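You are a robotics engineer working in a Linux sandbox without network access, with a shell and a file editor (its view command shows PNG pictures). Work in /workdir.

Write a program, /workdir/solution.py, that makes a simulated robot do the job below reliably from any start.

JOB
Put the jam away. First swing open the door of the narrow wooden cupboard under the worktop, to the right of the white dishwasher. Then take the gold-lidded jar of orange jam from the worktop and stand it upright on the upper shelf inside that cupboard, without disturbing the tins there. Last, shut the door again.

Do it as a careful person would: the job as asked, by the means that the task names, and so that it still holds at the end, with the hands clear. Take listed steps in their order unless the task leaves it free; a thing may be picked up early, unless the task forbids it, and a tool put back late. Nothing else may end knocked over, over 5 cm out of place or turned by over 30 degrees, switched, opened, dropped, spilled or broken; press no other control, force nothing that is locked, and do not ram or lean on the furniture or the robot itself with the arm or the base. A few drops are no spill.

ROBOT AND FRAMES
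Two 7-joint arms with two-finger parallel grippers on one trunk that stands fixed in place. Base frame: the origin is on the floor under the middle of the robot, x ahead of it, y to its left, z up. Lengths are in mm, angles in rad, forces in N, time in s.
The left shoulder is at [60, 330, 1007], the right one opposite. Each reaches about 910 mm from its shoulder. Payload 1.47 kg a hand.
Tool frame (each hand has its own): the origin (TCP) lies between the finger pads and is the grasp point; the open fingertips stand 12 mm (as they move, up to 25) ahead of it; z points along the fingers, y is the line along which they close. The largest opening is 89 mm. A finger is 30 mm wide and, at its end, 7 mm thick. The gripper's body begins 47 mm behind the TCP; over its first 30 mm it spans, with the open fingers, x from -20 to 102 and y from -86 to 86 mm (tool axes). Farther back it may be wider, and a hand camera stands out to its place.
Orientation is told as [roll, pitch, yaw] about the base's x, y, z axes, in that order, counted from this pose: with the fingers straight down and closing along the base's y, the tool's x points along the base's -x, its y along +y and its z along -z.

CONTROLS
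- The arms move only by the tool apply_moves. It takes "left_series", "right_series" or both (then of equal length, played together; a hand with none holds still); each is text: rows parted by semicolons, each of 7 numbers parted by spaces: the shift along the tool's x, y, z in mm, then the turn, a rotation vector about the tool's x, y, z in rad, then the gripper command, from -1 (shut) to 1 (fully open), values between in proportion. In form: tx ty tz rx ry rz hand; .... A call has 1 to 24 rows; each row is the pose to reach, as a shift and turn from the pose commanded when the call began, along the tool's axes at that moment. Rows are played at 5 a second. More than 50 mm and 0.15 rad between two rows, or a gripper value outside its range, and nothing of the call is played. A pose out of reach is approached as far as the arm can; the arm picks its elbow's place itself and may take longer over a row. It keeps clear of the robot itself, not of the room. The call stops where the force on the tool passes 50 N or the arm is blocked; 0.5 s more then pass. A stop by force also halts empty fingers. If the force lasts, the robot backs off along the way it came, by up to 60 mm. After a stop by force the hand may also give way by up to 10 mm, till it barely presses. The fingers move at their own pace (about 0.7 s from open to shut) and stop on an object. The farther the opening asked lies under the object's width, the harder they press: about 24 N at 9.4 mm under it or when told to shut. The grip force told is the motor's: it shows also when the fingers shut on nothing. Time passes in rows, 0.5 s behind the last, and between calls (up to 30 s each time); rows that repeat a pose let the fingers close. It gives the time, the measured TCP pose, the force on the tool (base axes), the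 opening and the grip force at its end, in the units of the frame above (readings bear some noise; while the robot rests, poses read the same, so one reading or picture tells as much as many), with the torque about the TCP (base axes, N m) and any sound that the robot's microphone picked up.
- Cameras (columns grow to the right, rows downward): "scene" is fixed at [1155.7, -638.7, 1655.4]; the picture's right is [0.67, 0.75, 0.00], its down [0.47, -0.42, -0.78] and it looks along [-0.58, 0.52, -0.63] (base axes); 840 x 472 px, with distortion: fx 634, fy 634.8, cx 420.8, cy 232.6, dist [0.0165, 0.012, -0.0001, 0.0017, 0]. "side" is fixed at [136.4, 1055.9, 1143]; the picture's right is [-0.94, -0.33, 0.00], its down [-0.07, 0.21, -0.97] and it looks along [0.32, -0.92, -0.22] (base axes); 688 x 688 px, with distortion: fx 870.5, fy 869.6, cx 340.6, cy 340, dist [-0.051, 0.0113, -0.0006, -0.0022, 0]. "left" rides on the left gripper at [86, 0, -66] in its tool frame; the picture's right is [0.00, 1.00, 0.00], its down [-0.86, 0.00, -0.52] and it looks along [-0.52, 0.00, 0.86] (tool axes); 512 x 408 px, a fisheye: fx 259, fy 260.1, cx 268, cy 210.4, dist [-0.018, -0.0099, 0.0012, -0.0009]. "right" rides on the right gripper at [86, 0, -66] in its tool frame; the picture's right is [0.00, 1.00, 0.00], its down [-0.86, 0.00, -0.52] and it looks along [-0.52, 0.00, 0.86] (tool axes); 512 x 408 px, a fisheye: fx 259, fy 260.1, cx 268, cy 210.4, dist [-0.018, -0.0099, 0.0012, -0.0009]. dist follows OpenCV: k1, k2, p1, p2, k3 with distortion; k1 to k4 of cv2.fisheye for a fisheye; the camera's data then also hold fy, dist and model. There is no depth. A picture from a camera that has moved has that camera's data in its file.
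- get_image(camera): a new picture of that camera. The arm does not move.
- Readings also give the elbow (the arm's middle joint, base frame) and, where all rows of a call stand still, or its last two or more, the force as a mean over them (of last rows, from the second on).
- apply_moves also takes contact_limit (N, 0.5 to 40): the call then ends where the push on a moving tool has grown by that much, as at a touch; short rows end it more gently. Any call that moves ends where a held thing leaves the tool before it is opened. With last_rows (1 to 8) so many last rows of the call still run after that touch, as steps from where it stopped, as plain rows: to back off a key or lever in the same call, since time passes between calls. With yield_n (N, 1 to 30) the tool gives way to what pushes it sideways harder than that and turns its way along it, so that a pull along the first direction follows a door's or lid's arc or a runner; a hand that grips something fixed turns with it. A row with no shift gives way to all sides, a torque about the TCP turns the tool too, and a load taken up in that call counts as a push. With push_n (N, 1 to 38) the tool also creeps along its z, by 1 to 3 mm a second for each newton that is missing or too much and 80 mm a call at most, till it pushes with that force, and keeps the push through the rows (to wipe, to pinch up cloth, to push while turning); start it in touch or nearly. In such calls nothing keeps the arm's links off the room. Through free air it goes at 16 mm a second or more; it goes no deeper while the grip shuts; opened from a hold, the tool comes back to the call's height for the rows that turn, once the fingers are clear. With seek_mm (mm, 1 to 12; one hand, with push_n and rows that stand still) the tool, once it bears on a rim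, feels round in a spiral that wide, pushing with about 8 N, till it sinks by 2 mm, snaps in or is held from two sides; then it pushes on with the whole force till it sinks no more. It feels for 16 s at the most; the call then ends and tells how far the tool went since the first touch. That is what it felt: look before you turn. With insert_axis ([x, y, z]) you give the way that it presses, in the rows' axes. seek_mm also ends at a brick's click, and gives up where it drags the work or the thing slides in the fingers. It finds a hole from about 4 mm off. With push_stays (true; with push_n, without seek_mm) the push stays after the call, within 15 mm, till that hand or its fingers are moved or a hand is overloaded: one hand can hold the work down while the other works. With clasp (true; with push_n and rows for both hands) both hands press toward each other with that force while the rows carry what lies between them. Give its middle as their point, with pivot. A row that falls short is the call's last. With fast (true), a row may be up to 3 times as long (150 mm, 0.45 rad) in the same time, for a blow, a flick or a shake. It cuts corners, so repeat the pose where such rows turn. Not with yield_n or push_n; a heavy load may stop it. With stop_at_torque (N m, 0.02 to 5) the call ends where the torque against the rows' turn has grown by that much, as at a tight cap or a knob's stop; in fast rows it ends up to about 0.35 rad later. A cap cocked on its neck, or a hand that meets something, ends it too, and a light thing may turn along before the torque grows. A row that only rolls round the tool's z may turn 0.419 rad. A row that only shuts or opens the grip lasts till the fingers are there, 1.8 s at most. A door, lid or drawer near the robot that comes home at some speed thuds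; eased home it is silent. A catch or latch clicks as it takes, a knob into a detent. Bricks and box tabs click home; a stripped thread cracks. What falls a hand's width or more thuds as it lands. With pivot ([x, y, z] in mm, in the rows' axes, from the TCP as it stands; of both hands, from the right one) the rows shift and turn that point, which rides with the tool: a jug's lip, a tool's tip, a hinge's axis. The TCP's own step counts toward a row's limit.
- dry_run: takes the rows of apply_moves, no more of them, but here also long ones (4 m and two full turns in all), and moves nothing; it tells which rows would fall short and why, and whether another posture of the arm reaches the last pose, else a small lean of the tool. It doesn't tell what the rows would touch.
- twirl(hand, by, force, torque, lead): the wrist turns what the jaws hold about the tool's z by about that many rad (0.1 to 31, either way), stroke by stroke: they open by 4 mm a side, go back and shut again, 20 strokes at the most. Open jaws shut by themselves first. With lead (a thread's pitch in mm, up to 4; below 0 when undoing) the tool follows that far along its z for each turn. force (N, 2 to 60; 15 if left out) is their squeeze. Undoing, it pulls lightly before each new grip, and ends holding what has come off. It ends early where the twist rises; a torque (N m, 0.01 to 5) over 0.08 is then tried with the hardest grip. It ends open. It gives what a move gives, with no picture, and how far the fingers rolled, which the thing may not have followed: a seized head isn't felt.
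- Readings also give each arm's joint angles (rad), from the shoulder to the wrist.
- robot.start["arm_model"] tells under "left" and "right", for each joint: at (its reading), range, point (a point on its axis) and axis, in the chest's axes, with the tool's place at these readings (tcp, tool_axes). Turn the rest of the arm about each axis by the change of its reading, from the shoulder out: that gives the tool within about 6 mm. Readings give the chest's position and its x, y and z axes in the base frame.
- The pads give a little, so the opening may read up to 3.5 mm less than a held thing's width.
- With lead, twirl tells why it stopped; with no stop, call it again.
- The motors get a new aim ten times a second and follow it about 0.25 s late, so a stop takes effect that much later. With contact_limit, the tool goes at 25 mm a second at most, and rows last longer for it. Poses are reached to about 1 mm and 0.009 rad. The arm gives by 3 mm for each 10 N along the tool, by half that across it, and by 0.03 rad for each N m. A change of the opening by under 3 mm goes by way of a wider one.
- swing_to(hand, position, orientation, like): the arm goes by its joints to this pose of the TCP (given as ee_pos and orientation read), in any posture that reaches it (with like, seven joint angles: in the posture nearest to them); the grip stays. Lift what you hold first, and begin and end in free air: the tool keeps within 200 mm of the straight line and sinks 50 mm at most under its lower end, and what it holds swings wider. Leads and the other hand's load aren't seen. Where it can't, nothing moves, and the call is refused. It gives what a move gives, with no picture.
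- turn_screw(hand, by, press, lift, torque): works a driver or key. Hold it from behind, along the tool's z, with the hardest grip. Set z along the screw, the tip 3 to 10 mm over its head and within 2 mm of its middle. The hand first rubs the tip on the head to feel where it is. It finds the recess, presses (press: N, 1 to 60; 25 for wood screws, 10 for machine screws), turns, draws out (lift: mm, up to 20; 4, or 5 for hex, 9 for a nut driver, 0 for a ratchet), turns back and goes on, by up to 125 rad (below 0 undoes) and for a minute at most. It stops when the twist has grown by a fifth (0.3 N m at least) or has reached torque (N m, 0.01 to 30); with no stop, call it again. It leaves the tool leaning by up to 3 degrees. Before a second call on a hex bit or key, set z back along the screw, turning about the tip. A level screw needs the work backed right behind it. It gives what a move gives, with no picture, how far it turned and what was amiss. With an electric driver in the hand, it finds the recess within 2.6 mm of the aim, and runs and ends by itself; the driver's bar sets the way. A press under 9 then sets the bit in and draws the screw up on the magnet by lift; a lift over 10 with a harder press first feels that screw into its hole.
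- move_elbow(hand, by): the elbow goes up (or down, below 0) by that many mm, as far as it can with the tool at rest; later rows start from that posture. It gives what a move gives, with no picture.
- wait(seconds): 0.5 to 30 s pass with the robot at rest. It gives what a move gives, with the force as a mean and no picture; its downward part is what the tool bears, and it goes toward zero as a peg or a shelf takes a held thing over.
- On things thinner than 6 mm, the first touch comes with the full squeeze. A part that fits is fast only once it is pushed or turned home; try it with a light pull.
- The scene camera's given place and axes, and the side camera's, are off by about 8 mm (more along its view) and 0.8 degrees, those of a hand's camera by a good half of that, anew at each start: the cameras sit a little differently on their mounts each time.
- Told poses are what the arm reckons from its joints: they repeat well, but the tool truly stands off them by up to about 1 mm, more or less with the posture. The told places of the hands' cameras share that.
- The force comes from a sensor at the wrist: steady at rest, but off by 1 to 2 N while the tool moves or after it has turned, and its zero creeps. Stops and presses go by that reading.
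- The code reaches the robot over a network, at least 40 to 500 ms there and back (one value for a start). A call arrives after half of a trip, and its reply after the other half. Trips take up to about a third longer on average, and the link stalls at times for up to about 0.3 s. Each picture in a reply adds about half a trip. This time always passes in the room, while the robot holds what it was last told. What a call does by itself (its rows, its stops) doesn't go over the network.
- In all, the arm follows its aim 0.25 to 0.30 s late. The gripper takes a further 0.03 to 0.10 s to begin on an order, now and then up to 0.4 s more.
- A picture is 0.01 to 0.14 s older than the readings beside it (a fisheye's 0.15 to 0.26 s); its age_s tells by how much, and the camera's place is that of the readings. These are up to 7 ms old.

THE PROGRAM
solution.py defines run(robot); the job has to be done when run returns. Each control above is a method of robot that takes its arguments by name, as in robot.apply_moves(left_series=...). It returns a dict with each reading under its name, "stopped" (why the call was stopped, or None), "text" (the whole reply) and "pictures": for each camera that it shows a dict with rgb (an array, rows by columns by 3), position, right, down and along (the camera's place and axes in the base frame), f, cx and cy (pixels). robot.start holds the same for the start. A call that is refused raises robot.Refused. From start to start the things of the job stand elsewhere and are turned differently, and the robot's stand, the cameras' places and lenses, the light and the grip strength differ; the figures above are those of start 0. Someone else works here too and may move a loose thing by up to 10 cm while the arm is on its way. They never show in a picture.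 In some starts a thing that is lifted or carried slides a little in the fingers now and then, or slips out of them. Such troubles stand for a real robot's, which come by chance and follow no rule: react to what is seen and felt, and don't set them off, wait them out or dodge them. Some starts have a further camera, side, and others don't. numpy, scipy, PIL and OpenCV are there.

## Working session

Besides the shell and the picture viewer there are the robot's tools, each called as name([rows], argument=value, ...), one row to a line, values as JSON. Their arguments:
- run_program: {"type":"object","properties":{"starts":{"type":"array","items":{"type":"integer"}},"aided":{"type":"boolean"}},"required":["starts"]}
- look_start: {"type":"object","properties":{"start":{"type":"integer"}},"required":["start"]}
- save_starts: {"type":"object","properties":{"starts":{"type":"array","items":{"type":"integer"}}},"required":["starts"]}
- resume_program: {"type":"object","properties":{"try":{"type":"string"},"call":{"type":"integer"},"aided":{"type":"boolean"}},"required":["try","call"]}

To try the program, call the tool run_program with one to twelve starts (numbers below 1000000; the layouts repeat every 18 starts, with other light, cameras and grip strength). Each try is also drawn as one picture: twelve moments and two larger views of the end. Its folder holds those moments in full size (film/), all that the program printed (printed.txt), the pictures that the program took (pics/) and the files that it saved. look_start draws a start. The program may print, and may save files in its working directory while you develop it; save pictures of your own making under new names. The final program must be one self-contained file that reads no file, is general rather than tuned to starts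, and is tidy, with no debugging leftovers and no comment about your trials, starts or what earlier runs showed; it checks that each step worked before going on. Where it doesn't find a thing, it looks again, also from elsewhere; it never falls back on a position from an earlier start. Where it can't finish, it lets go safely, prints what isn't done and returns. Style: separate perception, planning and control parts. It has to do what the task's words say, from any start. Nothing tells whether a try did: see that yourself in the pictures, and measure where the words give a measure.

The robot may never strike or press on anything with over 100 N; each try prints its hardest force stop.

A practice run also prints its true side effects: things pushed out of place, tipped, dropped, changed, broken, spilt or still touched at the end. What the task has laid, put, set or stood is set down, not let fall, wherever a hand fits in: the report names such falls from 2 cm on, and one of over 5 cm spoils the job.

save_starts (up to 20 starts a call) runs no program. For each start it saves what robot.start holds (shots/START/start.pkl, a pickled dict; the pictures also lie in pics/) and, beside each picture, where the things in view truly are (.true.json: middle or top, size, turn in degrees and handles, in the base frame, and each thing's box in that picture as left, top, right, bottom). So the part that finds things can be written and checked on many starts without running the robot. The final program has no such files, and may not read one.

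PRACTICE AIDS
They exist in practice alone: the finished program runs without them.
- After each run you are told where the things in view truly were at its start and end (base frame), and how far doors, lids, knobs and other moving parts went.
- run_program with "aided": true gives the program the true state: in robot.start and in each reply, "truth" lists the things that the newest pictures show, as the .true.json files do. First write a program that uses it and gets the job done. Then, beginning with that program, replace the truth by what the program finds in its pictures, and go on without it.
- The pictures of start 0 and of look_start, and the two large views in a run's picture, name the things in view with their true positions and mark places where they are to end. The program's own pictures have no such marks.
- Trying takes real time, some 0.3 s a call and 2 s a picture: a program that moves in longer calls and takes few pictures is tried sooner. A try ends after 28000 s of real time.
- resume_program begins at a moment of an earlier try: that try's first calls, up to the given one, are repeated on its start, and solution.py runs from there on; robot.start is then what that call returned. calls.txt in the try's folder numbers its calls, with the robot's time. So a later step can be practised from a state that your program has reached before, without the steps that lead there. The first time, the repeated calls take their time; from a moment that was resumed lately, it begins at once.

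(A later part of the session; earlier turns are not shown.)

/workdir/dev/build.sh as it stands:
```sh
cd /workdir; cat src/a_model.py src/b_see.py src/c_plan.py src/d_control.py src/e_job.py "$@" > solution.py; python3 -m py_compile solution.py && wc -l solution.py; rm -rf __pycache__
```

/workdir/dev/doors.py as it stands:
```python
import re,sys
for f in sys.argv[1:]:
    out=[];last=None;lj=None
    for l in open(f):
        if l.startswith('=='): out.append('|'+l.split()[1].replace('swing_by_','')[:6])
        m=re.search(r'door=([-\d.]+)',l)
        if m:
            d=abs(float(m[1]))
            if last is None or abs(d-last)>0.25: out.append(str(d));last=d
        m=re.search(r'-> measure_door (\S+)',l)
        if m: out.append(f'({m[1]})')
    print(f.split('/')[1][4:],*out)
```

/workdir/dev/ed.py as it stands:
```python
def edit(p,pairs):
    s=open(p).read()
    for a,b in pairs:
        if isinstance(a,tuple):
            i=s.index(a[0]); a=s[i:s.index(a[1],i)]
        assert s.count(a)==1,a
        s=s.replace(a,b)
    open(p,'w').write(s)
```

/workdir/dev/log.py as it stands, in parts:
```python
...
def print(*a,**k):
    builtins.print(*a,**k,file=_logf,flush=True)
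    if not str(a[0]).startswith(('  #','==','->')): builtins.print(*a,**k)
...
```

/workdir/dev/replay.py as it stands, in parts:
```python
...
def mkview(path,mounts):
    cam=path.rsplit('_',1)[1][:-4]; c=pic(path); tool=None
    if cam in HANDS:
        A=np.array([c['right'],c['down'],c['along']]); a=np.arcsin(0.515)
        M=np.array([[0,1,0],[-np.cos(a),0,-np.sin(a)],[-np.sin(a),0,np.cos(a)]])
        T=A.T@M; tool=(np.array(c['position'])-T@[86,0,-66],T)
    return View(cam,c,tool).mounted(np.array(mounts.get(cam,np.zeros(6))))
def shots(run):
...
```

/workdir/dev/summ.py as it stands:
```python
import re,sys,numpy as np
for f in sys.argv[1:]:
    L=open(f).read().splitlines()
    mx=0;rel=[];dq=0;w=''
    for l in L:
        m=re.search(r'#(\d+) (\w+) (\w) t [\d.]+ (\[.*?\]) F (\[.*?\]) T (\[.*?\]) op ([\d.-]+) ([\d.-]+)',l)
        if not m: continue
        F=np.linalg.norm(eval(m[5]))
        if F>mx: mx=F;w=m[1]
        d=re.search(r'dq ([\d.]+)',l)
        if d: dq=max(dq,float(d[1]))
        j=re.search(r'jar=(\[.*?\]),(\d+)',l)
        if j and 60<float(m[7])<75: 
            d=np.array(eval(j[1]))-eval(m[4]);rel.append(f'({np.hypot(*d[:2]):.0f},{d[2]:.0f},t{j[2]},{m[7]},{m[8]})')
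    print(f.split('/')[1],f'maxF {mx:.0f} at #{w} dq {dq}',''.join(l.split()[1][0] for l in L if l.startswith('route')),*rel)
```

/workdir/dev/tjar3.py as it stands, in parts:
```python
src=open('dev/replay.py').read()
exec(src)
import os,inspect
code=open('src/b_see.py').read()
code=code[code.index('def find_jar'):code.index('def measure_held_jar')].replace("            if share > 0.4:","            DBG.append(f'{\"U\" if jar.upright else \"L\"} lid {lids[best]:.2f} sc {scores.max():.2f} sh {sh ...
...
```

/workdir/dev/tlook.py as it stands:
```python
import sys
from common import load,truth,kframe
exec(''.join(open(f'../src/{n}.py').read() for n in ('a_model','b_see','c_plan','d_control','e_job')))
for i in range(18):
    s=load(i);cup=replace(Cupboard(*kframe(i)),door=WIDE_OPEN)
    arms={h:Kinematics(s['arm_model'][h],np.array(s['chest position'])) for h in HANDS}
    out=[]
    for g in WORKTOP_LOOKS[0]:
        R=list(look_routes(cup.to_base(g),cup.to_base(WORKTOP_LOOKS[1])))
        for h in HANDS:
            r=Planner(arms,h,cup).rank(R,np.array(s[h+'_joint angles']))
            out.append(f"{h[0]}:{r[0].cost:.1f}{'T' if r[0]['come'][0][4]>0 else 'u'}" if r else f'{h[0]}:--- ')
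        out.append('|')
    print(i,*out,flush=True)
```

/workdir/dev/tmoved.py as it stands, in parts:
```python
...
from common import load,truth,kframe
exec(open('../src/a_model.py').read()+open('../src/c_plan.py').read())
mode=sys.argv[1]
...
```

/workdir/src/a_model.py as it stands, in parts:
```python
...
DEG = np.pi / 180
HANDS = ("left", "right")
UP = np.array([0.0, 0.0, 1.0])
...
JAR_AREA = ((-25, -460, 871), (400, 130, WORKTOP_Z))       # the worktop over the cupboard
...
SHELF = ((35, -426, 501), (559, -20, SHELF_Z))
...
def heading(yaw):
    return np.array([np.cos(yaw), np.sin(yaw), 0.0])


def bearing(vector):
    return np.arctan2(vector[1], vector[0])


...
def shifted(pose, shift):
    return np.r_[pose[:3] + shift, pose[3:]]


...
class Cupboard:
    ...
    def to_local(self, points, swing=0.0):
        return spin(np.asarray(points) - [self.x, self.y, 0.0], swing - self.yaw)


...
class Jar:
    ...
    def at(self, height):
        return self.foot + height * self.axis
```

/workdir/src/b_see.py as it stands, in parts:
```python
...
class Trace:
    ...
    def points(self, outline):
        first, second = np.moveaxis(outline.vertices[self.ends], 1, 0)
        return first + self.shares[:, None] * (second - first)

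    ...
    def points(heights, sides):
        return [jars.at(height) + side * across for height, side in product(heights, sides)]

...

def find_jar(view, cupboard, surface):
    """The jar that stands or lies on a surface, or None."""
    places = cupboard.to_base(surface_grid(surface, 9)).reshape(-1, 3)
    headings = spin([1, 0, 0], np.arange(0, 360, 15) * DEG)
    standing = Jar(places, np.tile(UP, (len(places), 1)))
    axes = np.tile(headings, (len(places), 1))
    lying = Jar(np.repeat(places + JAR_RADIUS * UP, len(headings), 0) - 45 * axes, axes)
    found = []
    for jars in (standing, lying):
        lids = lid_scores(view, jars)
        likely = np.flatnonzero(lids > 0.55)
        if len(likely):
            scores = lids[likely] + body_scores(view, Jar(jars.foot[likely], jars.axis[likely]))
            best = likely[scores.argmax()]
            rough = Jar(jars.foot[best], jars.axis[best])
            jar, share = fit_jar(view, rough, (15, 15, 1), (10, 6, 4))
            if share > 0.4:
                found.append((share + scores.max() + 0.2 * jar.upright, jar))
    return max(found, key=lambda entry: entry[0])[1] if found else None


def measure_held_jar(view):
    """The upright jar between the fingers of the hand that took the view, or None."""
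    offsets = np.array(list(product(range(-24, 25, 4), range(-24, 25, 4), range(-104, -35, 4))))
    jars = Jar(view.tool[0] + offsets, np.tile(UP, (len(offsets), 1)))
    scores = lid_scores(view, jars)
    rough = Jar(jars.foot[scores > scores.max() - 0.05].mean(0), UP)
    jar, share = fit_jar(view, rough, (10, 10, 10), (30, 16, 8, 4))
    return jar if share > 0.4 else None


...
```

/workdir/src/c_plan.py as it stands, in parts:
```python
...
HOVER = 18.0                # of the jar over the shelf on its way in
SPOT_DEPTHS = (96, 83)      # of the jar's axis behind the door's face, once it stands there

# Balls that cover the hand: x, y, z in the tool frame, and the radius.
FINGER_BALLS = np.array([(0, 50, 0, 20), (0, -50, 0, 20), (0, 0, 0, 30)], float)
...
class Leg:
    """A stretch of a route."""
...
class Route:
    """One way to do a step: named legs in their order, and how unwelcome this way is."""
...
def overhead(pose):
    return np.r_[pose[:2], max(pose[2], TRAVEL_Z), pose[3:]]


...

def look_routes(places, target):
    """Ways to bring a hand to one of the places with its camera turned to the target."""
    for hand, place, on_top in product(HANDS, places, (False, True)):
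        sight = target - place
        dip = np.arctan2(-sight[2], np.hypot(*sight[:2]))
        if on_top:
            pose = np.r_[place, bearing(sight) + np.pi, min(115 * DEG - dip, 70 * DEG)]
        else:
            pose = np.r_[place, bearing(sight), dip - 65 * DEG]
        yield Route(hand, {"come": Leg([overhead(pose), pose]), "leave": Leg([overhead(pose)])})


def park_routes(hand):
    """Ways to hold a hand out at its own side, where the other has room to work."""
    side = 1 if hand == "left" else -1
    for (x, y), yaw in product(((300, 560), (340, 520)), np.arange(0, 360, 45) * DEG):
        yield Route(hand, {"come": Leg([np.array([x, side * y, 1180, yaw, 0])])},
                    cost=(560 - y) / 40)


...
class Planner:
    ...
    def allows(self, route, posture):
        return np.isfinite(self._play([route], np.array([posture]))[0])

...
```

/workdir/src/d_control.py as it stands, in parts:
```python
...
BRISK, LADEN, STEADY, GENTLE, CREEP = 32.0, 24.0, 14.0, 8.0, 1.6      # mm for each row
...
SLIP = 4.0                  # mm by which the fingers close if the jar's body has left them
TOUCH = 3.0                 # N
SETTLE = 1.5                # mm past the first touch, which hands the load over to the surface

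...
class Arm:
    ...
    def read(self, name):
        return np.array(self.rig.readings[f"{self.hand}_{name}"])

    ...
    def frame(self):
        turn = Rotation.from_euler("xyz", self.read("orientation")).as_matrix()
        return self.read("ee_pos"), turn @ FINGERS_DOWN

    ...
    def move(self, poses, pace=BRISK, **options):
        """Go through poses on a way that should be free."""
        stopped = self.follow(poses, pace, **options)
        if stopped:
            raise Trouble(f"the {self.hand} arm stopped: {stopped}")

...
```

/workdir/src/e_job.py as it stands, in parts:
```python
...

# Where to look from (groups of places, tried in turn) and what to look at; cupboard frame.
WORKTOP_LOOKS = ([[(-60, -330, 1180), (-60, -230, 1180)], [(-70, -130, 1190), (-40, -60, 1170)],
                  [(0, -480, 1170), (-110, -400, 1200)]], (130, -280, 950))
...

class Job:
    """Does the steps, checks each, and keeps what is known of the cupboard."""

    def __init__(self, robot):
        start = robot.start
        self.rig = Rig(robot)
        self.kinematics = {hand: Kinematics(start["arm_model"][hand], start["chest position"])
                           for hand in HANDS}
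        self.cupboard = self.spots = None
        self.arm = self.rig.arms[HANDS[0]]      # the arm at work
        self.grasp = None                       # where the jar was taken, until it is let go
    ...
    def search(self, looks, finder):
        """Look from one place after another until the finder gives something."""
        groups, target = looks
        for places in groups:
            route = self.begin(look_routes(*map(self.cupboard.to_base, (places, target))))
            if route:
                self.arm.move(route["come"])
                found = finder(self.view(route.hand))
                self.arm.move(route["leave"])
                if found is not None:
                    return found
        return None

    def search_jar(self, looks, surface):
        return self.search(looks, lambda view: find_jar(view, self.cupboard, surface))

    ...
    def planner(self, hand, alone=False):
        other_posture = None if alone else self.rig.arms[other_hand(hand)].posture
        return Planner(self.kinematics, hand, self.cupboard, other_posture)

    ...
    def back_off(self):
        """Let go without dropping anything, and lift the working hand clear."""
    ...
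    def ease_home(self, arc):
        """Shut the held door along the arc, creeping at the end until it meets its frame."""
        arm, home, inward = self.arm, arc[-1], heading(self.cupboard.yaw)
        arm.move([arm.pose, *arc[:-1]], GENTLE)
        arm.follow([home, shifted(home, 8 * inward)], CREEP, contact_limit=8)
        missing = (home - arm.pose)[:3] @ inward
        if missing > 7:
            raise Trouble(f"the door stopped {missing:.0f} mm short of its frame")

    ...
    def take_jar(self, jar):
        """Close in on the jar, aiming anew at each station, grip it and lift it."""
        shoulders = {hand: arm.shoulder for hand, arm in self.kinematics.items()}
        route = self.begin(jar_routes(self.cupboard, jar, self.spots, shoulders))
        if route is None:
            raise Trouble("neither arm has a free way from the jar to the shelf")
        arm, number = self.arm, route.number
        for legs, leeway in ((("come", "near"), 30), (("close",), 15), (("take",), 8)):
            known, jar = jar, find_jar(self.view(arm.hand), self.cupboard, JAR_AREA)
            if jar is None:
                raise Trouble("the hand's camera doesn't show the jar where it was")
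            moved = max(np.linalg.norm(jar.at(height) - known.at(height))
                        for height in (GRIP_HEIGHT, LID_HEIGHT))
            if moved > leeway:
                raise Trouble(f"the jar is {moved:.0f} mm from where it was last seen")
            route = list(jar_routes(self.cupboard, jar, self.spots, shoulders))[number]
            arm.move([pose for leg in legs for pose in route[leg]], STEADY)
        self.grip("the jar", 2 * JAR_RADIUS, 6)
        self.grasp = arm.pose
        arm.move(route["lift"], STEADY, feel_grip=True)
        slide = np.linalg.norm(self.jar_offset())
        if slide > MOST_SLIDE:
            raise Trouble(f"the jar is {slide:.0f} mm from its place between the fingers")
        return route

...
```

View /tmp/m.png

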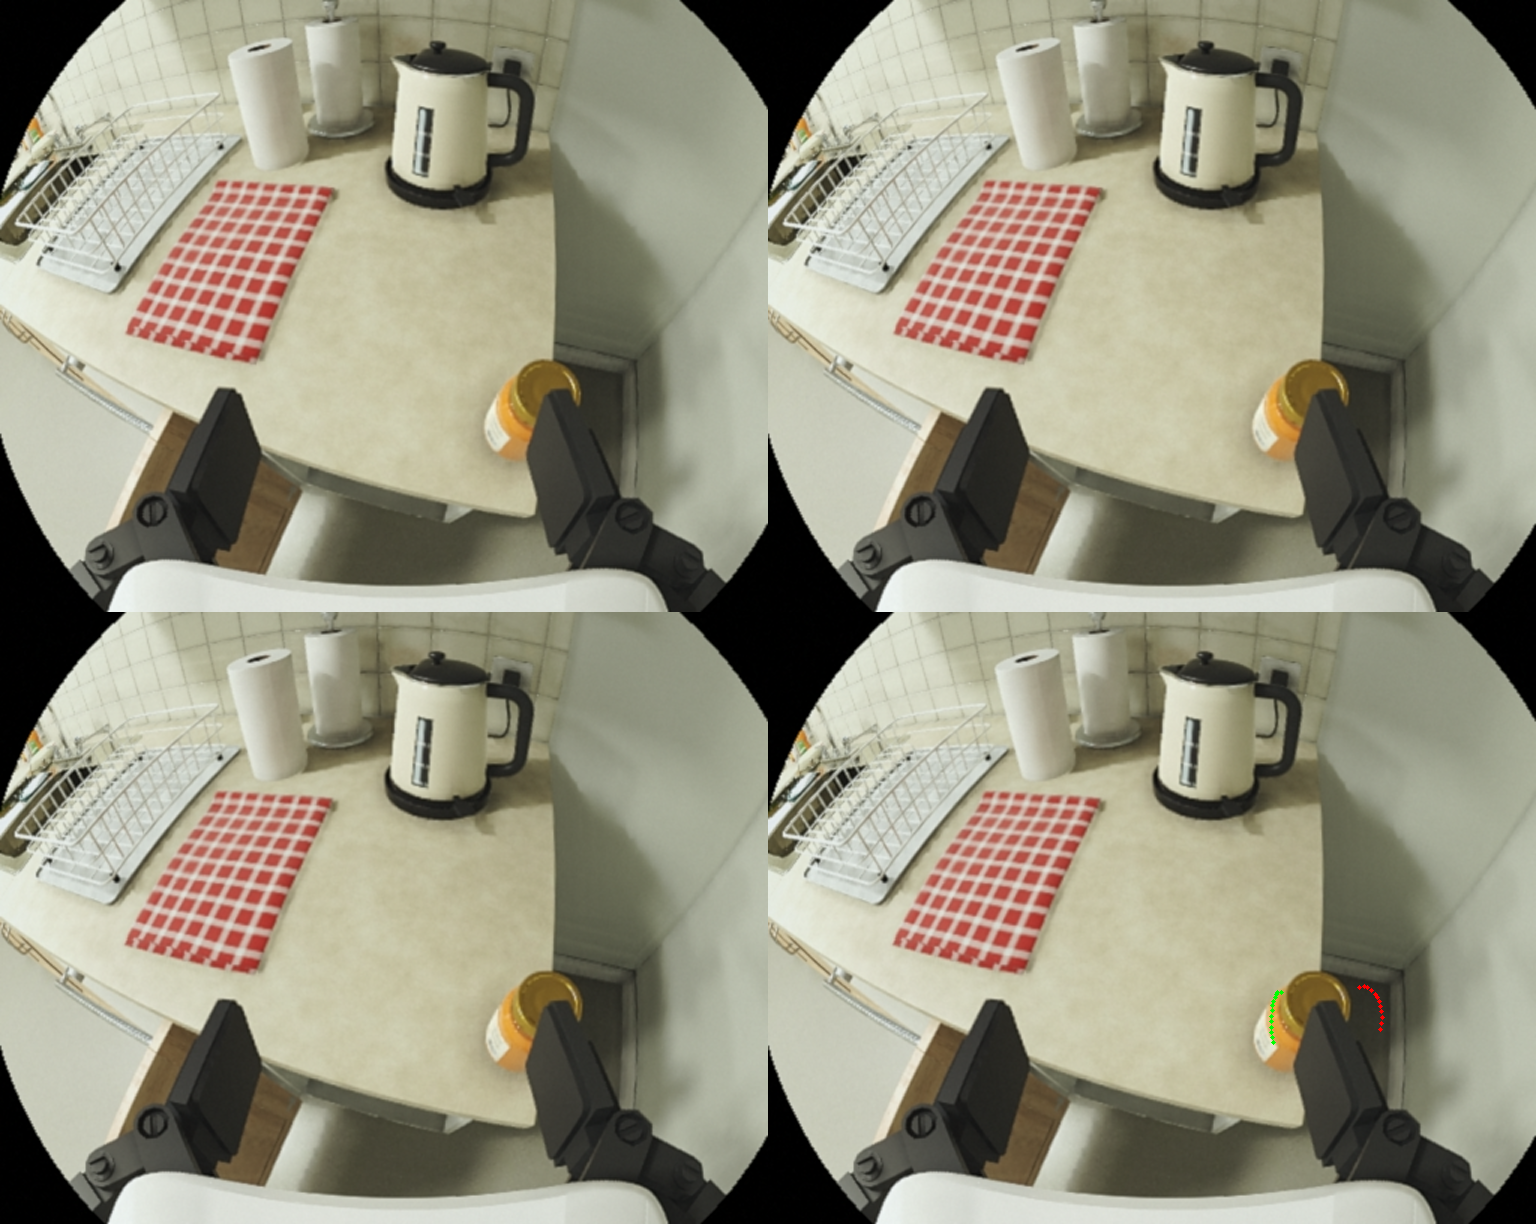

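```bash
cd /workdir && cat > /tmp/e.py <<'E'
exec(open('dev/ed.py').read())
edit('src/c_plan.py',[
(('def look_routes(','def park_routes('),'''def look_routes(places, ends):
    """Ways to hold a hand at one of the places so that its fingers hide nothing between two points."""
    for hand, place, on_top in product(HANDS, places, (False, True)):
        sights = ends - place
        yaw = bearing(sights.mean(0))
        near_dip, far_dip = np.arctan2(-sights[:, 2], sights @ heading(yaw))
        if on_top:
            pose = np.r_[place, yaw + np.pi, min(np.pi / 2 + TIP_SIGHT - near_dip, 70 * DEG)]
        else:
            pose = np.r_[place, yaw, far_dip + TIP_SIGHT - np.pi / 2]
        yield Route(hand, {"come": Leg([overhead(pose), pose]), "leave": Leg([overhead(pose)])})


'''),
('''SPOT_DEPTHS = (96, 83)      # of the jar's axis behind the door's face, once it stands there
''','''SPOT_DEPTHS = (96, 83)      # of the jar's axis behind the door's face, once it stands there
TIP_SIGHT = 43 * DEG        # between the fingers and the hand camera's line of sight to their tips
'''),
('"""Ways to hold a hand at one of the places so that its fingers hide nothing between two points."""','"""Ways to look from one of the places, past the fingers, at a stretch between two ends."""'),
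])
edit('src/e_job.py',[
(('# Where to look from','\n\nclass Job'),'''# Where to look from (groups of places, tried in turn), and the near and far end of what is to be
# seen; cupboard frame.
WORKTOP_LOOKS = ([[(-60, -330, 1180), (-60, -230, 1180)], [(-70, -130, 1190), (-40, -60, 1170)],
                  [(0, -480, 1170), (-110, -400, 1200)]], [(-25, -280, 900), (340, -280, 1000)])
SHELF_LOOKS = ([[(-110, -290, 690), (-110, -210, 690)], [(-120, -250, 760), (-120, -170, 760)],
                [(-140, -340, 730), (-160, -260, 820)]], [(35, -230, 519), (390, -230, 519)])
'''),
('''        groups, target = looks''','''        groups, ends = looks'''),
('(places, target))))','(places, ends))))'),
])
E
python3 /tmp/e.py; cat > dev/tjar4.py <<'E'
exec(open('dev/replay.py').read())
import collections
code=open('src/b_see.py').read()
code=code[code.index('def find_jar'):code.index('def measure_held_jar')].replace("            if share > 0.4","            DBG[bool(jar.upright)]=(scores.max(),share)\n            if share > 0.4")
exec(code)
st=collections.defaultdict(list)
for run in sys.argv[1:]:
    for s in shots(run):
        if s['use']!='find_jar' or s['jar'] is None or s['phase']=='survey': continue
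        v=mkview(s['path'],s['mounts'])
        up=s['tilt']<45; d=np.linalg.norm(v.position-s['jar']); dip=round(np.arcsin((v.position-s['jar'])[2]/d)/DEG)
        if d>300 and dip<30: continue
        DBG={}
        j=find_jar(v,s['cup'],JAR_AREA if s['jar'][2]>800 else SHELF)
        kind='lying' if not up else 'shelf' if s['jar'][2]<800 else 'close' if d<185 else 'near' if d<300 else 'far'
        e=999 if j is None else 500 if j.upright!=up else np.linalg.norm((j.at(51)-s['jar'])[:2])
        a=DBG.get(up,(0,0));b=DBG.get(not up,(0,0))
        st[kind].append((e,*a,sum(a)-sum(b)))
        if e>15 or a[0]<1.5 or a[1]<.55: print(s['path'][5:],kind,round(e,1),np.round(a,2).tolist(),np.round(b,2).tolist())
np.set_printoptions(precision=2)
for k,e in st.items(): print(k,len(e),'err,score,share,margin: min',np.min(e,0),'med',np.median(e,0),'max',np.max(e,0))
E
(OMP_NUM_THREADS=1 python3 dev/tjar4.py runs/016* runs/015* runs/013* > /tmp/a.txt &  OMP_NUM_THREADS=1 python3 dev/tjar4.py runs/010* runs/009* runs/014* > /tmp/b.txt 2>&1; wait); cat /tmp/a.txt /tmp/b.txt; cd dev; OMP_NUM_THREADS=1 python3 tlook.py;  sed 's/WORKTOP_LOOKS/SHELF_LOOKS/g' tlook.py > tlook2.py; OMP_NUM_THREADS=1 python3 tlook2.py
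```

```text
016_start7/pics/119_right.png far 2.0 [0.98, 0.58] [0.98, 0.1]
016_start7/pics/157_right.png far 999 [0, 0] [0.95, 0.09]
016_start7/pics/216_right.png far 500 [0, 0] [0.75, 0.52]
016_start7/pics/236_right.png far 999 [0, 0] [0.94, 0.1]
015_start8/pics/113_left.png lying 0.8 [2.1, 0.53] [0, 0]
013_start1001/pics/096_right.png shelf 3.9 [1.38, 0.97] [1.56, 0.43]
013_start123456/pics/120_right.png shelf 3.1 [1.29, 0.97] [1.62, 0.26]
013_start30/pics/146_right.png shelf 1.1 [1.3, 0.94] [1.68, 0.24]
far 23 err,score,share,margin: min [ 0.63  0.    0.   -1.27] med [4.55 2.36 1.   0.46] max [999.     2.66   1.     0.77]
near 60 err,score,share,margin: min [0.36 1.65 0.79 0.12] med [2.15 2.41 1.   0.91] max [6.36 2.6  1.   1.3 ]
close 28 err,score,share,margin: min [0.08 1.8  0.76 0.41] med [1.79 2.43 1.   1.2 ] max [3.34 2.56 1.   1.39]
shelf 15 err,score,share,margin: min [0.79 1.29 0.94 0.19] med [2.22 1.94 0.97 0.5 ] max [4.23 2.35 1.   1.06]
lying 4 err,score,share,margin: min [0.78 2.1  0.53 1.08] med [0.95 2.4  0.69 1.42] max [2.51 2.59 0.76 2.63]
010_start32/pics/093_left.png shelf 1.3 [1.48, 0.97] [2.03, 0.18]
009_start30/pics/113_right.png shelf 0.8 [1.25, 0.94] [1.44, 0.39]
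014_start12/pics/141_right.png lying 1.8 [2.23, 0.42] [1.63, 0.0]
014_start12/pics/144_right.png lying 0.9 [2.23, 0.51] [1.59, 0.0]
014_start12/pics/160_right.png lying 4.0 [2.18, 0.46] [1.65, 0.0]
014_start12/pics/163_right.png lying 2.2 [2.23, 0.45] [1.6, 0.0]
014_start12/pics/179_right.png lying 1.1 [2.23, 0.41] [1.7, 0.0]
014_start12/pics/182_right.png lying 0.9 [2.29, 0.43] [1.71, 0.0]
014_start3/pics/106_right.png shelf 2.2 [1.38, 1.0] [1.99, 0.35]
014_start8/pics/185_right.png lying 5.4 [2.12, 0.48] [1.48, 0.22]
014_start8/pics/188_right.png lying 5.4 [2.13, 0.47] [1.48, 0.22]
014_start8/pics/199_right.png lying 999 [1.65, 0.26] [1.74, 0.12]
near 46 err,score,share,margin: min [0.12 2.   0.73 0.14] med [1.56 2.39 1.   0.99] max [3.42 2.6  1.   1.22]
close 25 err,score,share,margin: min [0.29 1.83 0.73 0.26] med [1.43 2.38 1.   1.15] max [2.71 2.55 1.   1.37]
shelf 20 err,score,share,margin: min [0.09 1.25 0.94 0.03] med [1.49 1.98 0.97 0.55] max [4.88 2.43 1.   0.97]
far 1 err,score,share,margin: min [3.88 2.62 1.   0.77] med [3.88 2.62 1.   0.77] max [3.88 2.62 1.   0.77]
lying 30 err,score,share,margin: min [0.56 1.65 0.26 0.06] med [1.88 2.23 0.65 0.9 ] max [999.     2.58   0.82   1.17]
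0 l:0.7u r:0.8T | l:0.5T r:---  | l:1.1T r:0.6u |
1 l:0.4u r:0.4u | l:0.5T r:1.2T | l:1.1T r:0.5u |
2 l:0.3u r:0.3u | l:0.5T r:1.1T | l:1.2T r:0.5T |
3 l:0.3u r:0.4u | l:0.5T r:1.2T | l:1.2T r:0.3u |
4 l:0.2u r:0.2u | l:0.4T r:---  | l:0.3u r:0.2u |
5 l:0.2u r:0.2u | l:0.4T r:---  | l:0.3u r:0.3u |
6 l:0.4u r:0.4u | l:0.5T r:1.1T | l:1.1T r:0.5u |
7 l:0.6T r:0.6T | l:0.5T r:---  | l:0.9T r:0.2u |
8 l:0.4u r:0.3u | l:0.4T r:---  | l:0.2u r:0.3u |
9 l:0.2u r:0.5u | l:0.5T r:1.2T | l:1.1T r:0.4u |
10 l:0.8T r:0.8T | l:0.5T r:---  | l:1.1T r:0.6T |
11 l:0.5u r:0.4u | l:0.5T r:1.1T | l:1.2T r:0.5u |
12 l:0.6T r:0.3u | l:0.6T r:---  | l:1.0T r:0.2u |
13 l:0.8u r:0.8T | l:0.5T r:---  | l:---  r:0.7T |
14 l:0.2u r:0.3u | l:0.4T r:---  | l:0.3u r:0.2u |
15 l:0.2u r:0.6T | l:0.4T r:---  | l:0.3u r:0.3u |
16 l:0.7u r:0.8T | l:0.5T r:---  | l:---  r:0.7T |
17 l:0.2u r:0.2u | l:0.4T r:---  | l:0.2u r:0.3u |
0 l:0.7u r:0.8u | l:0.6u r:0.8u | l:0.5u r:0.7u |
1 l:0.7u r:0.8u | l:0.6u r:0.7u | l:0.5u r:0.6u |
2 l:0.7u r:0.7u | l:0.6u r:0.6u | l:0.5u r:0.5u |
3 l:0.7u r:0.9u | l:0.6u r:0.8u | l:0.5u r:0.6u |
4 l:1.5u r:0.8u | l:1.4u r:0.7u | l:1.2u r:0.7u |
5 l:1.1u r:0.8u | l:1.3u r:0.7u | l:1.0u r:0.6u |
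6 l:0.7u r:0.8u | l:0.6u r:0.6u | l:0.5u r:0.5u |
7 l:0.8u r:1.1T | l:1.0T r:0.9T | l:0.7u r:1.1T |
8 l:1.5u r:0.8u | l:1.3u r:0.8u | l:1.1u r:0.7u |
9 l:0.7u r:0.8u | l:0.6u r:0.8u | l:0.5u r:0.6u |
10 l:0.7u r:0.8u | l:0.6u r:0.7u | l:0.5u r:0.6u |
11 l:0.8u r:0.7u | l:0.6u r:0.6u | l:0.6u r:0.5u |
12 l:0.8u r:0.9u | l:1.1T r:0.8u | l:0.7u r:0.7u |
13 l:0.7u r:0.9u | l:0.7u r:0.8u | l:0.6u r:0.7u |
14 l:1.1u r:0.9u | l:1.5u r:0.8u | l:0.9u r:0.7u |
15 l:0.9u r:1.2T | l:1.5u r:1.1T | l:0.8u r:1.3T |
16 l:0.7u r:0.9u | l:0.6u r:0.8u | l:0.5u r:0.7u |
17 l:1.1u r:0.8u | l:1.4u r:0.7u | l:1.2u r:0.6u |
```

```bash
cd /workdir && cat > /tmp/e.py <<'E'
exec(open('dev/ed.py').read())
edit('src/b_see.py',[
('for jars in (standing, lying):','for jars, least_score in ((standing, 0.9), (lying, 1.9)):'),
('''            if share > 0.4:
                found.append((share + scores.max() + 0.2 * jar.upright, jar))''','''            if share > 0.4 and scores.max() > least_score:
                found.append((2 * share + scores.max() + 0.3 * jar.upright, jar))'''),
])
E
python3 /tmp/e.py; cat > dev/x5.py <<'E'

_stand=Job.stand_jar
def _looks(self,route):
    """Dev only: look at the shelved jar from every search place."""
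    jar=_stand(self,route)
    for g in SHELF_LOOKS[0]: self.search_jar(([g],SHELF_LOOKS[1]),SHELF)
    self.search_jar(WORKTOP_LOOKS,JAR_AREA)
    return jar
Job.stand_jar=_looks
E
sh dev/build.sh dev/log.py dev/x5.py
```

```text
1395 solution.py
```

run_program(starts=[36,43,49,44,48,51], aided=true)

```text
start 36: the program ran to its end; ended at 359 s after 168 calls; force stops 0; side effects: none; picture: runs/017_start36/film.png
truly, at the start (base frame, mm): end cupboard door middle [674.0, 51.0, 509.0], turned to 0.0 degrees (shut 0.0, open 108.0); apricot jam jar middle [821.0, -144.0, 951.0], turned 13.0 degrees
truly, at the end (base frame, mm): end cupboard door middle [674.0, 51.0, 509.0], turned to -0.0 degrees (shut 0.0, open 108.0); apricot jam jar middle [750.0, -40.0, 570.0], turned 30.0 degrees; light switch rocker middle [100.0, -784.0, 1193.0], turned to 7.0 degrees (shut -7.0, open 7.0)
truly, parts that move: end cupboard door turns from 0 (shut) to 108 (open) degrees: 0 at the start, 0 to 95.1 on the way, -0 at the end; dishwasher start button slides from 0 (shut) to 2 (open) mm: -0 at the start, -0 to -0 on the way, -0 at the end; kettle switch turns from 0 (shut) to 14 (open) degrees: 0 at the start, 0 to 0 on the way, 0 at the end; kettle lid turns from 0 (shut) to 82 (open) degrees: -0 at the start, -0 to -0 on the way, -0 at the end; light switch rocker turns from -7 (shut) to 7 (open) degrees: 7 at the start, 7 to 7 on the way, 7 at the end
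Done: the jar stands on the upper shelf and the door is shut.

start 43: the program ran to its end; ended at 386 s after 195 calls; force stops 0; side effects: none; picture: runs/017_start43/film.png
truly, at the start (base frame, mm): end cupboard door middle [654.0, -299.0, 509.0], turned to 0.0 degrees (shut 0.0, open 108.0); apricot jam jar middle [552.0, -478.0, 951.0], turned 89.0 degrees; lid middle [552.0, -478.0, 999.0], turned 89.0 degrees
truly, at the end (base frame, mm): end cupboard door middle [654.0, -299.0, 509.0], turned to -0.0 degrees (shut 0.0, open 108.0); apricot jam jar middle [634.0, -422.0, 570.0], turned 98.0 degrees
truly, parts that move: end cupboard door turns from 0 (shut) to 108 (open) degrees: 0 at the start, 0 to 95.6 on the way, -0 at the end; dishwasher start button slides from 0 (shut) to 2 (open) mm: -0 at the start, -0 to -0 on the way, -0 at the end; kettle switch turns from 0 (shut) to 14 (open) degrees: 0 at the start, 0 to 0 on the way, 0 at the end; kettle lid turns from 0 (shut) to 82 (open) degrees: -0 at the start, -0 to -0 on the way, -0 at the end
Done: the jar stands on the upper shelf and the door is shut.

start 49: the program ran to its end; ended at 383 s after 159 calls; force stops 0; side effects: none; picture: runs/017_start49/film.png
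truly, at the start (base frame, mm): end cupboard door middle [724.0, 1.0, 509.0], turned to 0.0 degrees (shut 0.0, open 108.0); apricot jam jar middle [783.0, -115.0, 951.0], turned 106.0 degrees
truly, at the end (base frame, mm): end cupboard door middle [724.0, 1.0, 509.0], turned to -0.0 degrees (shut 0.0, open 108.0); apricot jam jar middle [799.0, -95.0, 570.0], turned 91.0 degrees
truly, parts that move: end cupboard door turns from 0 (shut) to 108 (open) degrees: 0 at the start, 0 to 95.3 on the way, -0 at the end; dishwasher start button slides from 0 (shut) to 2 (open) mm: -0 at the start, -0 to -0 on the way, -0 at the end; kettle switch turns from 0 (shut) to 14 (open) degrees: 0 at the start, 0 to 0 on the way, 0 at the end; kettle lid turns from 0 (shut) to 82 (open) degrees: -0 at the start, -0 to -0 on the way, -0 at the end; light switch rocker turns from -7 (shut) to 7 (open) degrees: 7 at the start, 7 to 7 on the way, 7 at the end
Done: the jar stands on the upper shelf and the door is shut.

start 44: the program ran to its end; ended at 332 s after 157 calls; force stops 0; side effects: none; picture: runs/017_start44/film.png
truly, at the start (base frame, mm): end cupboard door middle [513.0, -16.0, 509.0], turned to 0.0 degrees (shut 0.0, open 108.0); apricot jam jar middle [511.0, -239.0, 951.0], turned 2.0 degrees; lid middle [511.0, -239.0, 999.0], turned 2.0 degrees
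truly, at the end (base frame, mm): end cupboard door middle [513.0, -16.0, 509.0], turned to 0.0 degrees (shut 0.0, open 108.0); apricot jam jar middle [512.0, -141.0, 570.0], turned 19.0 degrees
truly, parts that move: end cupboard door turns from 0 (shut) to 108 (open) degrees: 0 at the start, 0 to 95.6 on the way, 0 at the end; kettle switch turns from 0 (shut) to 14 (open) degrees: 0 at the start, 0 to 0 on the way, 0 at the end; kettle lid turns from 0 (shut) to 82 (open) degrees: -0 at the start, -0 to -0 on the way, -0 at the end; dishwasher start button slides from 0 (shut) to 2 (open) mm: -0 at the start, -0 to -0 on the way, -0 at the end
Done: the jar stands on the upper shelf and the door is shut.

start 48: the program ran to its end; ended at 398 s after 186 calls; force stops 0; side effects: none; picture: runs/017_start48/film.png
truly, at the start (base frame, mm): end cupboard door middle [654.0, -299.0, 509.0], turned to 0.0 degrees (shut 0.0, open 108.0); apricot jam jar middle [553.0, -416.0, 951.0], turned -13.0 degrees; lid middle [553.0, -416.0, 999.0], turned -13.0 degrees
truly, at the end (base frame, mm): end cupboard door middle [654.0, -299.0, 509.0], turned to -0.0 degrees (shut 0.0, open 108.0); apricot jam jar middle [651.0, -423.0, 570.0], turned -22.0 degrees
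truly, parts that move: end cupboard door turns from 0 (shut) to 108 (open) degrees: 0 at the start, 0 to 95.5 on the way, -0 at the end; dishwasher start button slides from 0 (shut) to 2 (open) mm: -0 at the start, -0 to -0 on the way, -0 at the end; kettle switch turns from 0 (shut) to 14 (open) degrees: 0 at the start, 0 to 0 on the way, 0 at the end
Done: the jar stands on the upper shelf and the door is shut.

start 51: the program ran to its end; ended at 330 s after 161 calls; force stops 0; side effects: none; picture: runs/017_start51/film.png
truly, at the start (base frame, mm): end cupboard door middle [513.0, -157.0, 509.0], turned to 0.0 degrees (shut 0.0, open 108.0); apricot jam jar middle [455.0, -378.0, 951.0], turned 140.0 degrees; lid middle [455.0, -378.0, 999.0], turned 140.0 degrees; kettle switch middle [704.0, -474.0, 938.0], turned to 0.0 degrees (shut 0.0, open 14.0); kettle lid middle [810.0, -506.0, 1115.0], turned to -0.0 degrees (shut 0.0, open 82.0); kettle middle [790.0, -526.0, 1014.0], turned -135.0 degrees; kettle base middle [812.0, -503.0, 911.0], turned -135.0 degrees
truly, at the end (base frame, mm): end cupboard door middle [513.0, -157.0, 509.0], turned to -0.0 degrees (shut 0.0, open 108.0); apricot jam jar middle [490.0, -283.0, 570.0], turned 150.0 degrees
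truly, parts that move: end cupboard door turns from 0 (shut) to 108 (open) degrees: 0 at the start, 0 to 95.6 on the way, -0 at the end; kettle switch turns from 0 (shut) to 14 (open) degrees: 0 at the start, 0 to 0 on the way, 0 at the end; kettle lid turns from 0 (shut) to 82 (open) degrees: -0 at the start, -0 to -0 on the way, -0 at the end; dishwasher start button slides from 0 (shut) to 2 (open) mm: -0 at the start, -0 to -0 on the way, -0 at the end
Done: the jar stands on the upper shelf and the door is shut.
```

```bash
cd /workdir && cat > dev/said.py <<'E'
exec(open('dev/replay.py').read())
from numpy import array
for run in sys.argv[1:]:
    out=[]
    for s in shots(run):
        if s['use']!='find_jar': continue
        j=eval(s['said'][9:])
        out.append(s['phase'][:2]+':'+('None' if j is None else 'LYING' if not j.upright else 'FALSE' if s['jar'] is None else f"{np.linalg.norm((j.at(51)-s['jar'])):.0f}"))
    print(run[5:],*out)
E
python3 dev/said.py runs/017*; python3 dev/summ.py runs/017*/log.txt | cut -c1-44; python3 dev/doors.py runs/017*/log.txt | cut -c1-250; grep -h shelf_spots runs/017*/log.txt | cut -c1-330; cat dev/montage.py | head -20
```

```text
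017_start36 se:5 ta:3 ta:3 ta:2 st:3 se:4 se:4 se:4 se:None se:None se:None
017_start43 se:3 ta:3 ta:2 ta:1 st:2 se:2 se:2 se:2 se:None se:None se:None
017_start44 se:1 ta:1 ta:1 ta:1 st:2 se:5 se:2 se:1 se:None se:None se:None
017_start48 se:1 ta:2 ta:2 ta:2 st:2 se:2 se:3 se:3 se:None se:None se:None
017_start49 se:3 ta:3 ta:3 ta:3 st:3 se:2 se:2 se:3 se:None se:None se:None
017_start51 se:1 ta:1 ta:2 ta:2 st:2 se:1 se:4 se:2 se:None se:None se:None
017_start36 maxF 8 at #162 dq 0.18  (8,-3,t0
017_start43 maxF 8 at #189 dq 0.09  (5,-4,t0
017_start44 maxF 8 at #151 dq 0.2  (7,-4,t0,
017_start48 maxF 8 at #180 dq 0.11  (6,-4,t0
017_start49 maxF 9 at #153 dq 0.14  (5,-4,t0
017_start51 maxF 10 at #155 dq 0.17  (6,-4,t
start36 |survey |handle 0.0 (0.3) 13.8 27.0 (26.2) |edge (26.8) 61.7 95.0 (94.9) |inspec |search |take_j |stand_ |search |search |search |search |edge (95.0) 60.4 26.6 27.0 (27.0) |handle (26.4) 15.4 3.3 0.0 (-0.4)
start43 |survey |handle 0.0 (-0.2) 13.9 27.2 (26.6) |edge |edge (26.8) 61.5 60.9 (60.5) |edge (60.9) 95.6 95.0 (95.0) |inspec |search |take_j |stand_ |search |search |search |search |edge |edge (95.0) 60.5 60.9 (60.9) |edge (60.6) 26.4 27.0 (26.6) |h
start44 |survey |handle 0.0 (0.1) 13.7 26.7 (26.0) |edge (26.6) 27.1 61.7 95.6 95.0 (95.0) |inspec |search |take_j |stand_ |search |search |search |search |edge (95.0) 60.5 26.6 27.1 (27.0) |handle (26.4) 15.7 3.7 0.0 (0.0)
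start48 |survey |handle 0.0 (0.3) 13.7 26.9 (26.4) |edge |edge (26.9) 61.4 61.0 (61.1) |edge (61.0) 95.5 95.0 (95.1) |inspec |search |take_j |stand_ |search |search |search |search |edge |edge (95.1) 60.4 61.0 (61.1) |edge (61.1) 26.5 27.1 (27.1) |ha
start49 |survey |handle 0.0 (-0.2) 13.7 27.0 (26.2) |edge (26.5) 61.4 95.3 94.9 (94.6) |inspec |search |take_j |stand_ |search |search |search |search |edge (94.6) 60.4 26.6 26.9 (26.5) |handle (26.2) 15.6 3.5 0.0 (-0.1)
start51 |survey |handle 0.0 (0.5) 13.8 26.9 (26.4) |edge (26.6) 27.2 61.6 95.6 95.1 (95.0) |inspec |search |take_j |stand_ |search |search |search |search |edge (94.9) 60.6 26.5 27.1 (26.7) |handle (26.6) 15.7 3.7 0.0 (0.1)
-> shelf_spots [[96.0, -335.0, -0.5, 0.7], [96.0, -320.0, -0.3, 0.7], [96.0, -315.0, 0.0, 1.3], [96.0, -315.0, 0.3, 3.7], [96.0, -140.0, -0.5, 5.0], [96.0, -130.0, -0.3, 3.9], [96.0, -130.0, 0.0, 2.9], [96.0, -110.0, 0.3, 3.2], [83.0, -330.0, -0.5, 1.4], [83.0, -315.0, -0.3, 1.2], [83.0, -315.0, 0.0, 2.1], [83.0, -315.0, 0.3, 4.
-> shelf_spots [[96.0, -345.0, -0.3, 6.8], [96.0, -330.0, 0.0, 4.5], [96.0, -320.0, 0.3, 4.8], [83.0, -345.0, -0.3, 6.1], [83.0, -325.0, 0.0, 3.9], [83.0, -315.0, 0.3, 5.0]]
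-> shelf_spots [[96.0, -315.0, -0.5, 0.5], [96.0, -315.0, -0.3, 0.3], [96.0, -315.0, 0.0, 1.3], [96.0, -315.0, 0.3, 3.7], [96.0, -260.0, -0.5, 0.5], [96.0, -260.0, -0.3, 0.3], [96.0, -260.0, 0.0, 0.0], [96.0, -260.0, 0.3, 0.3], [83.0, -315.0, -0.5, 1.4], [83.0, -315.0, -0.3, 1.2], [83.0, -315.0, 0.0, 2.1], [83.0, -315.0, 0.3, 4.
-> shelf_spots [[96.0, -315.0, -0.5, 0.5], [96.0, -315.0, -0.3, 0.3], [96.0, -315.0, 0.0, 1.3], [96.0, -315.0, 0.3, 3.7], [96.0, -260.0, -0.5, 0.5], [96.0, -260.0, -0.3, 0.3], [96.0, -260.0, 0.0, 0.0], [96.0, -260.0, 0.3, 0.3], [83.0, -315.0, -0.5, 1.4], [83.0, -315.0, -0.3, 1.2], [83.0, -315.0, 0.0, 2.1], [83.0, -315.0, 0.3, 4.
-> shelf_spots [[96.0, -340.0, -0.5, 1.0], [96.0, -325.0, -0.3, 0.8], [96.0, -315.0, 0.0, 1.3], [96.0, -315.0, 0.3, 3.7], [96.0, -130.0, -0.5, 6.0], [96.0, -130.0, -0.3, 4.3], [96.0, -120.0, 0.0, 3.1], [96.0, -100.0, 0.3, 3.9], [83.0, -330.0, -0.5, 1.5], [83.0, -320.0, -0.3, 1.3], [83.0, -315.0, 0.0, 2.1], [83.0, -315.0, 0.3, 4.
-> shelf_spots [[96.0, -335.0, -0.5, 0.7], [96.0, -320.0, -0.3, 0.7], [96.0, -315.0, 0.0, 1.3], [96.0, -315.0, 0.3, 3.7], [96.0, -140.0, -0.5, 4.9], [96.0, -130.0, -0.3, 3.9], [96.0, -130.0, 0.0, 2.9], [96.0, -110.0, 0.3, 2.8], [83.0, -330.0, -0.5, 1.4], [83.0, -315.0, -0.3, 1.2], [83.0, -315.0, 0.0, 2.1], [83.0, -315.0, 0.3, 4.
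import sys,cv2,numpy as np
def montage(ims,cols,w,labels=None):
    out=[]
    h=max(int(i.shape[0]*w/i.shape[1]) for i in ims)
    for k,i in enumerate(ims):
        r=cv2.resize(i,(w,int(i.shape[0]*w/i.shape[1])),interpolation=cv2.INTER_AREA)
        c=np.zeros((h,w,3),np.uint8); c[:r.shape[0]]=r
        if labels: cv2.putText(c,str(labels[k]),(4,18),0,0.6,(0,255,255),2)
        out.append(c)
    while len(out)%cols: out.append(np.zeros_like(out[0]))
    return np.vstack([np.hstack(out[i:i+cols]) for i in range(0,len(out),cols)])
if __name__=='__main__':
    o,cols,w=sys.argv[1],int(sys.argv[2]),int(sys.argv[3])
    fs=sys.argv[4:]
    cv2.imwrite(o,montage([cv2.imread(f) for f in fs],cols,w,[f.replace('shots/','').replace('/pics/',' ').replace('.png','')[-22:] for f in fs]))
```

```bash
cd /workdir && cat > /tmp/e.py <<'E'
exec(open('dev/ed.py').read())
edit('src/e_job.py',[
('for pose in route[leg]], STEADY)','for pose in route[leg]], STEADY, contact_limit=BUMP)'),
('CREEP, contact_limit=8)','CREEP, contact_limit=BUMP)'),
])
edit('src/d_control.py',[
('TOUCH = 3.0                 # N\n','TOUCH, BUMP = 3.0, 8.0      # N\n'),
])
E
python3 /tmp/e.py; cat > dev/x6.py <<'E'

_take=Job.take_jar
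def _shift(self,jar):
    """Dev only: stand the jar 10 cm elsewhere, then go for its old place."""
    if getattr(self,'moved',False): return _take(self,jar)
    _take(self,jar); self.moved=True; arm=self.arm; p=arm.pose; P=self.planner(arm.hand)
    rng=np.random.default_rng(int(abs(p[0])*10))
    for k in range(200):
        d=100*heading(self.cupboard.yaw+rng.uniform(-1,1)*min(3.14,1.3+k*.1))
        x,y,_=self.cupboard.to_local(jar.foot+d)
        if x<25 or x>300 or y<-415 or y>-170: continue
        if P.allows(Route(arm.hand,{'come':Leg([p,shifted(p,d),shifted(p,d-48*UP)],'jar')}),arm.posture): break
    print('shift to',round(x),round(y),'from',self.cupboard.to_local(jar.foot).round())
    arm.move([shifted(p,d),shifted(p,d-30*UP)],STEADY); self.back_off()
    return _take(self,jar)
Job.take_jar=_shift
Job.shut_door=lambda self:None
E
sh dev/build.sh dev/log.py dev/x6.py
```

```text
1403 solution.py
```

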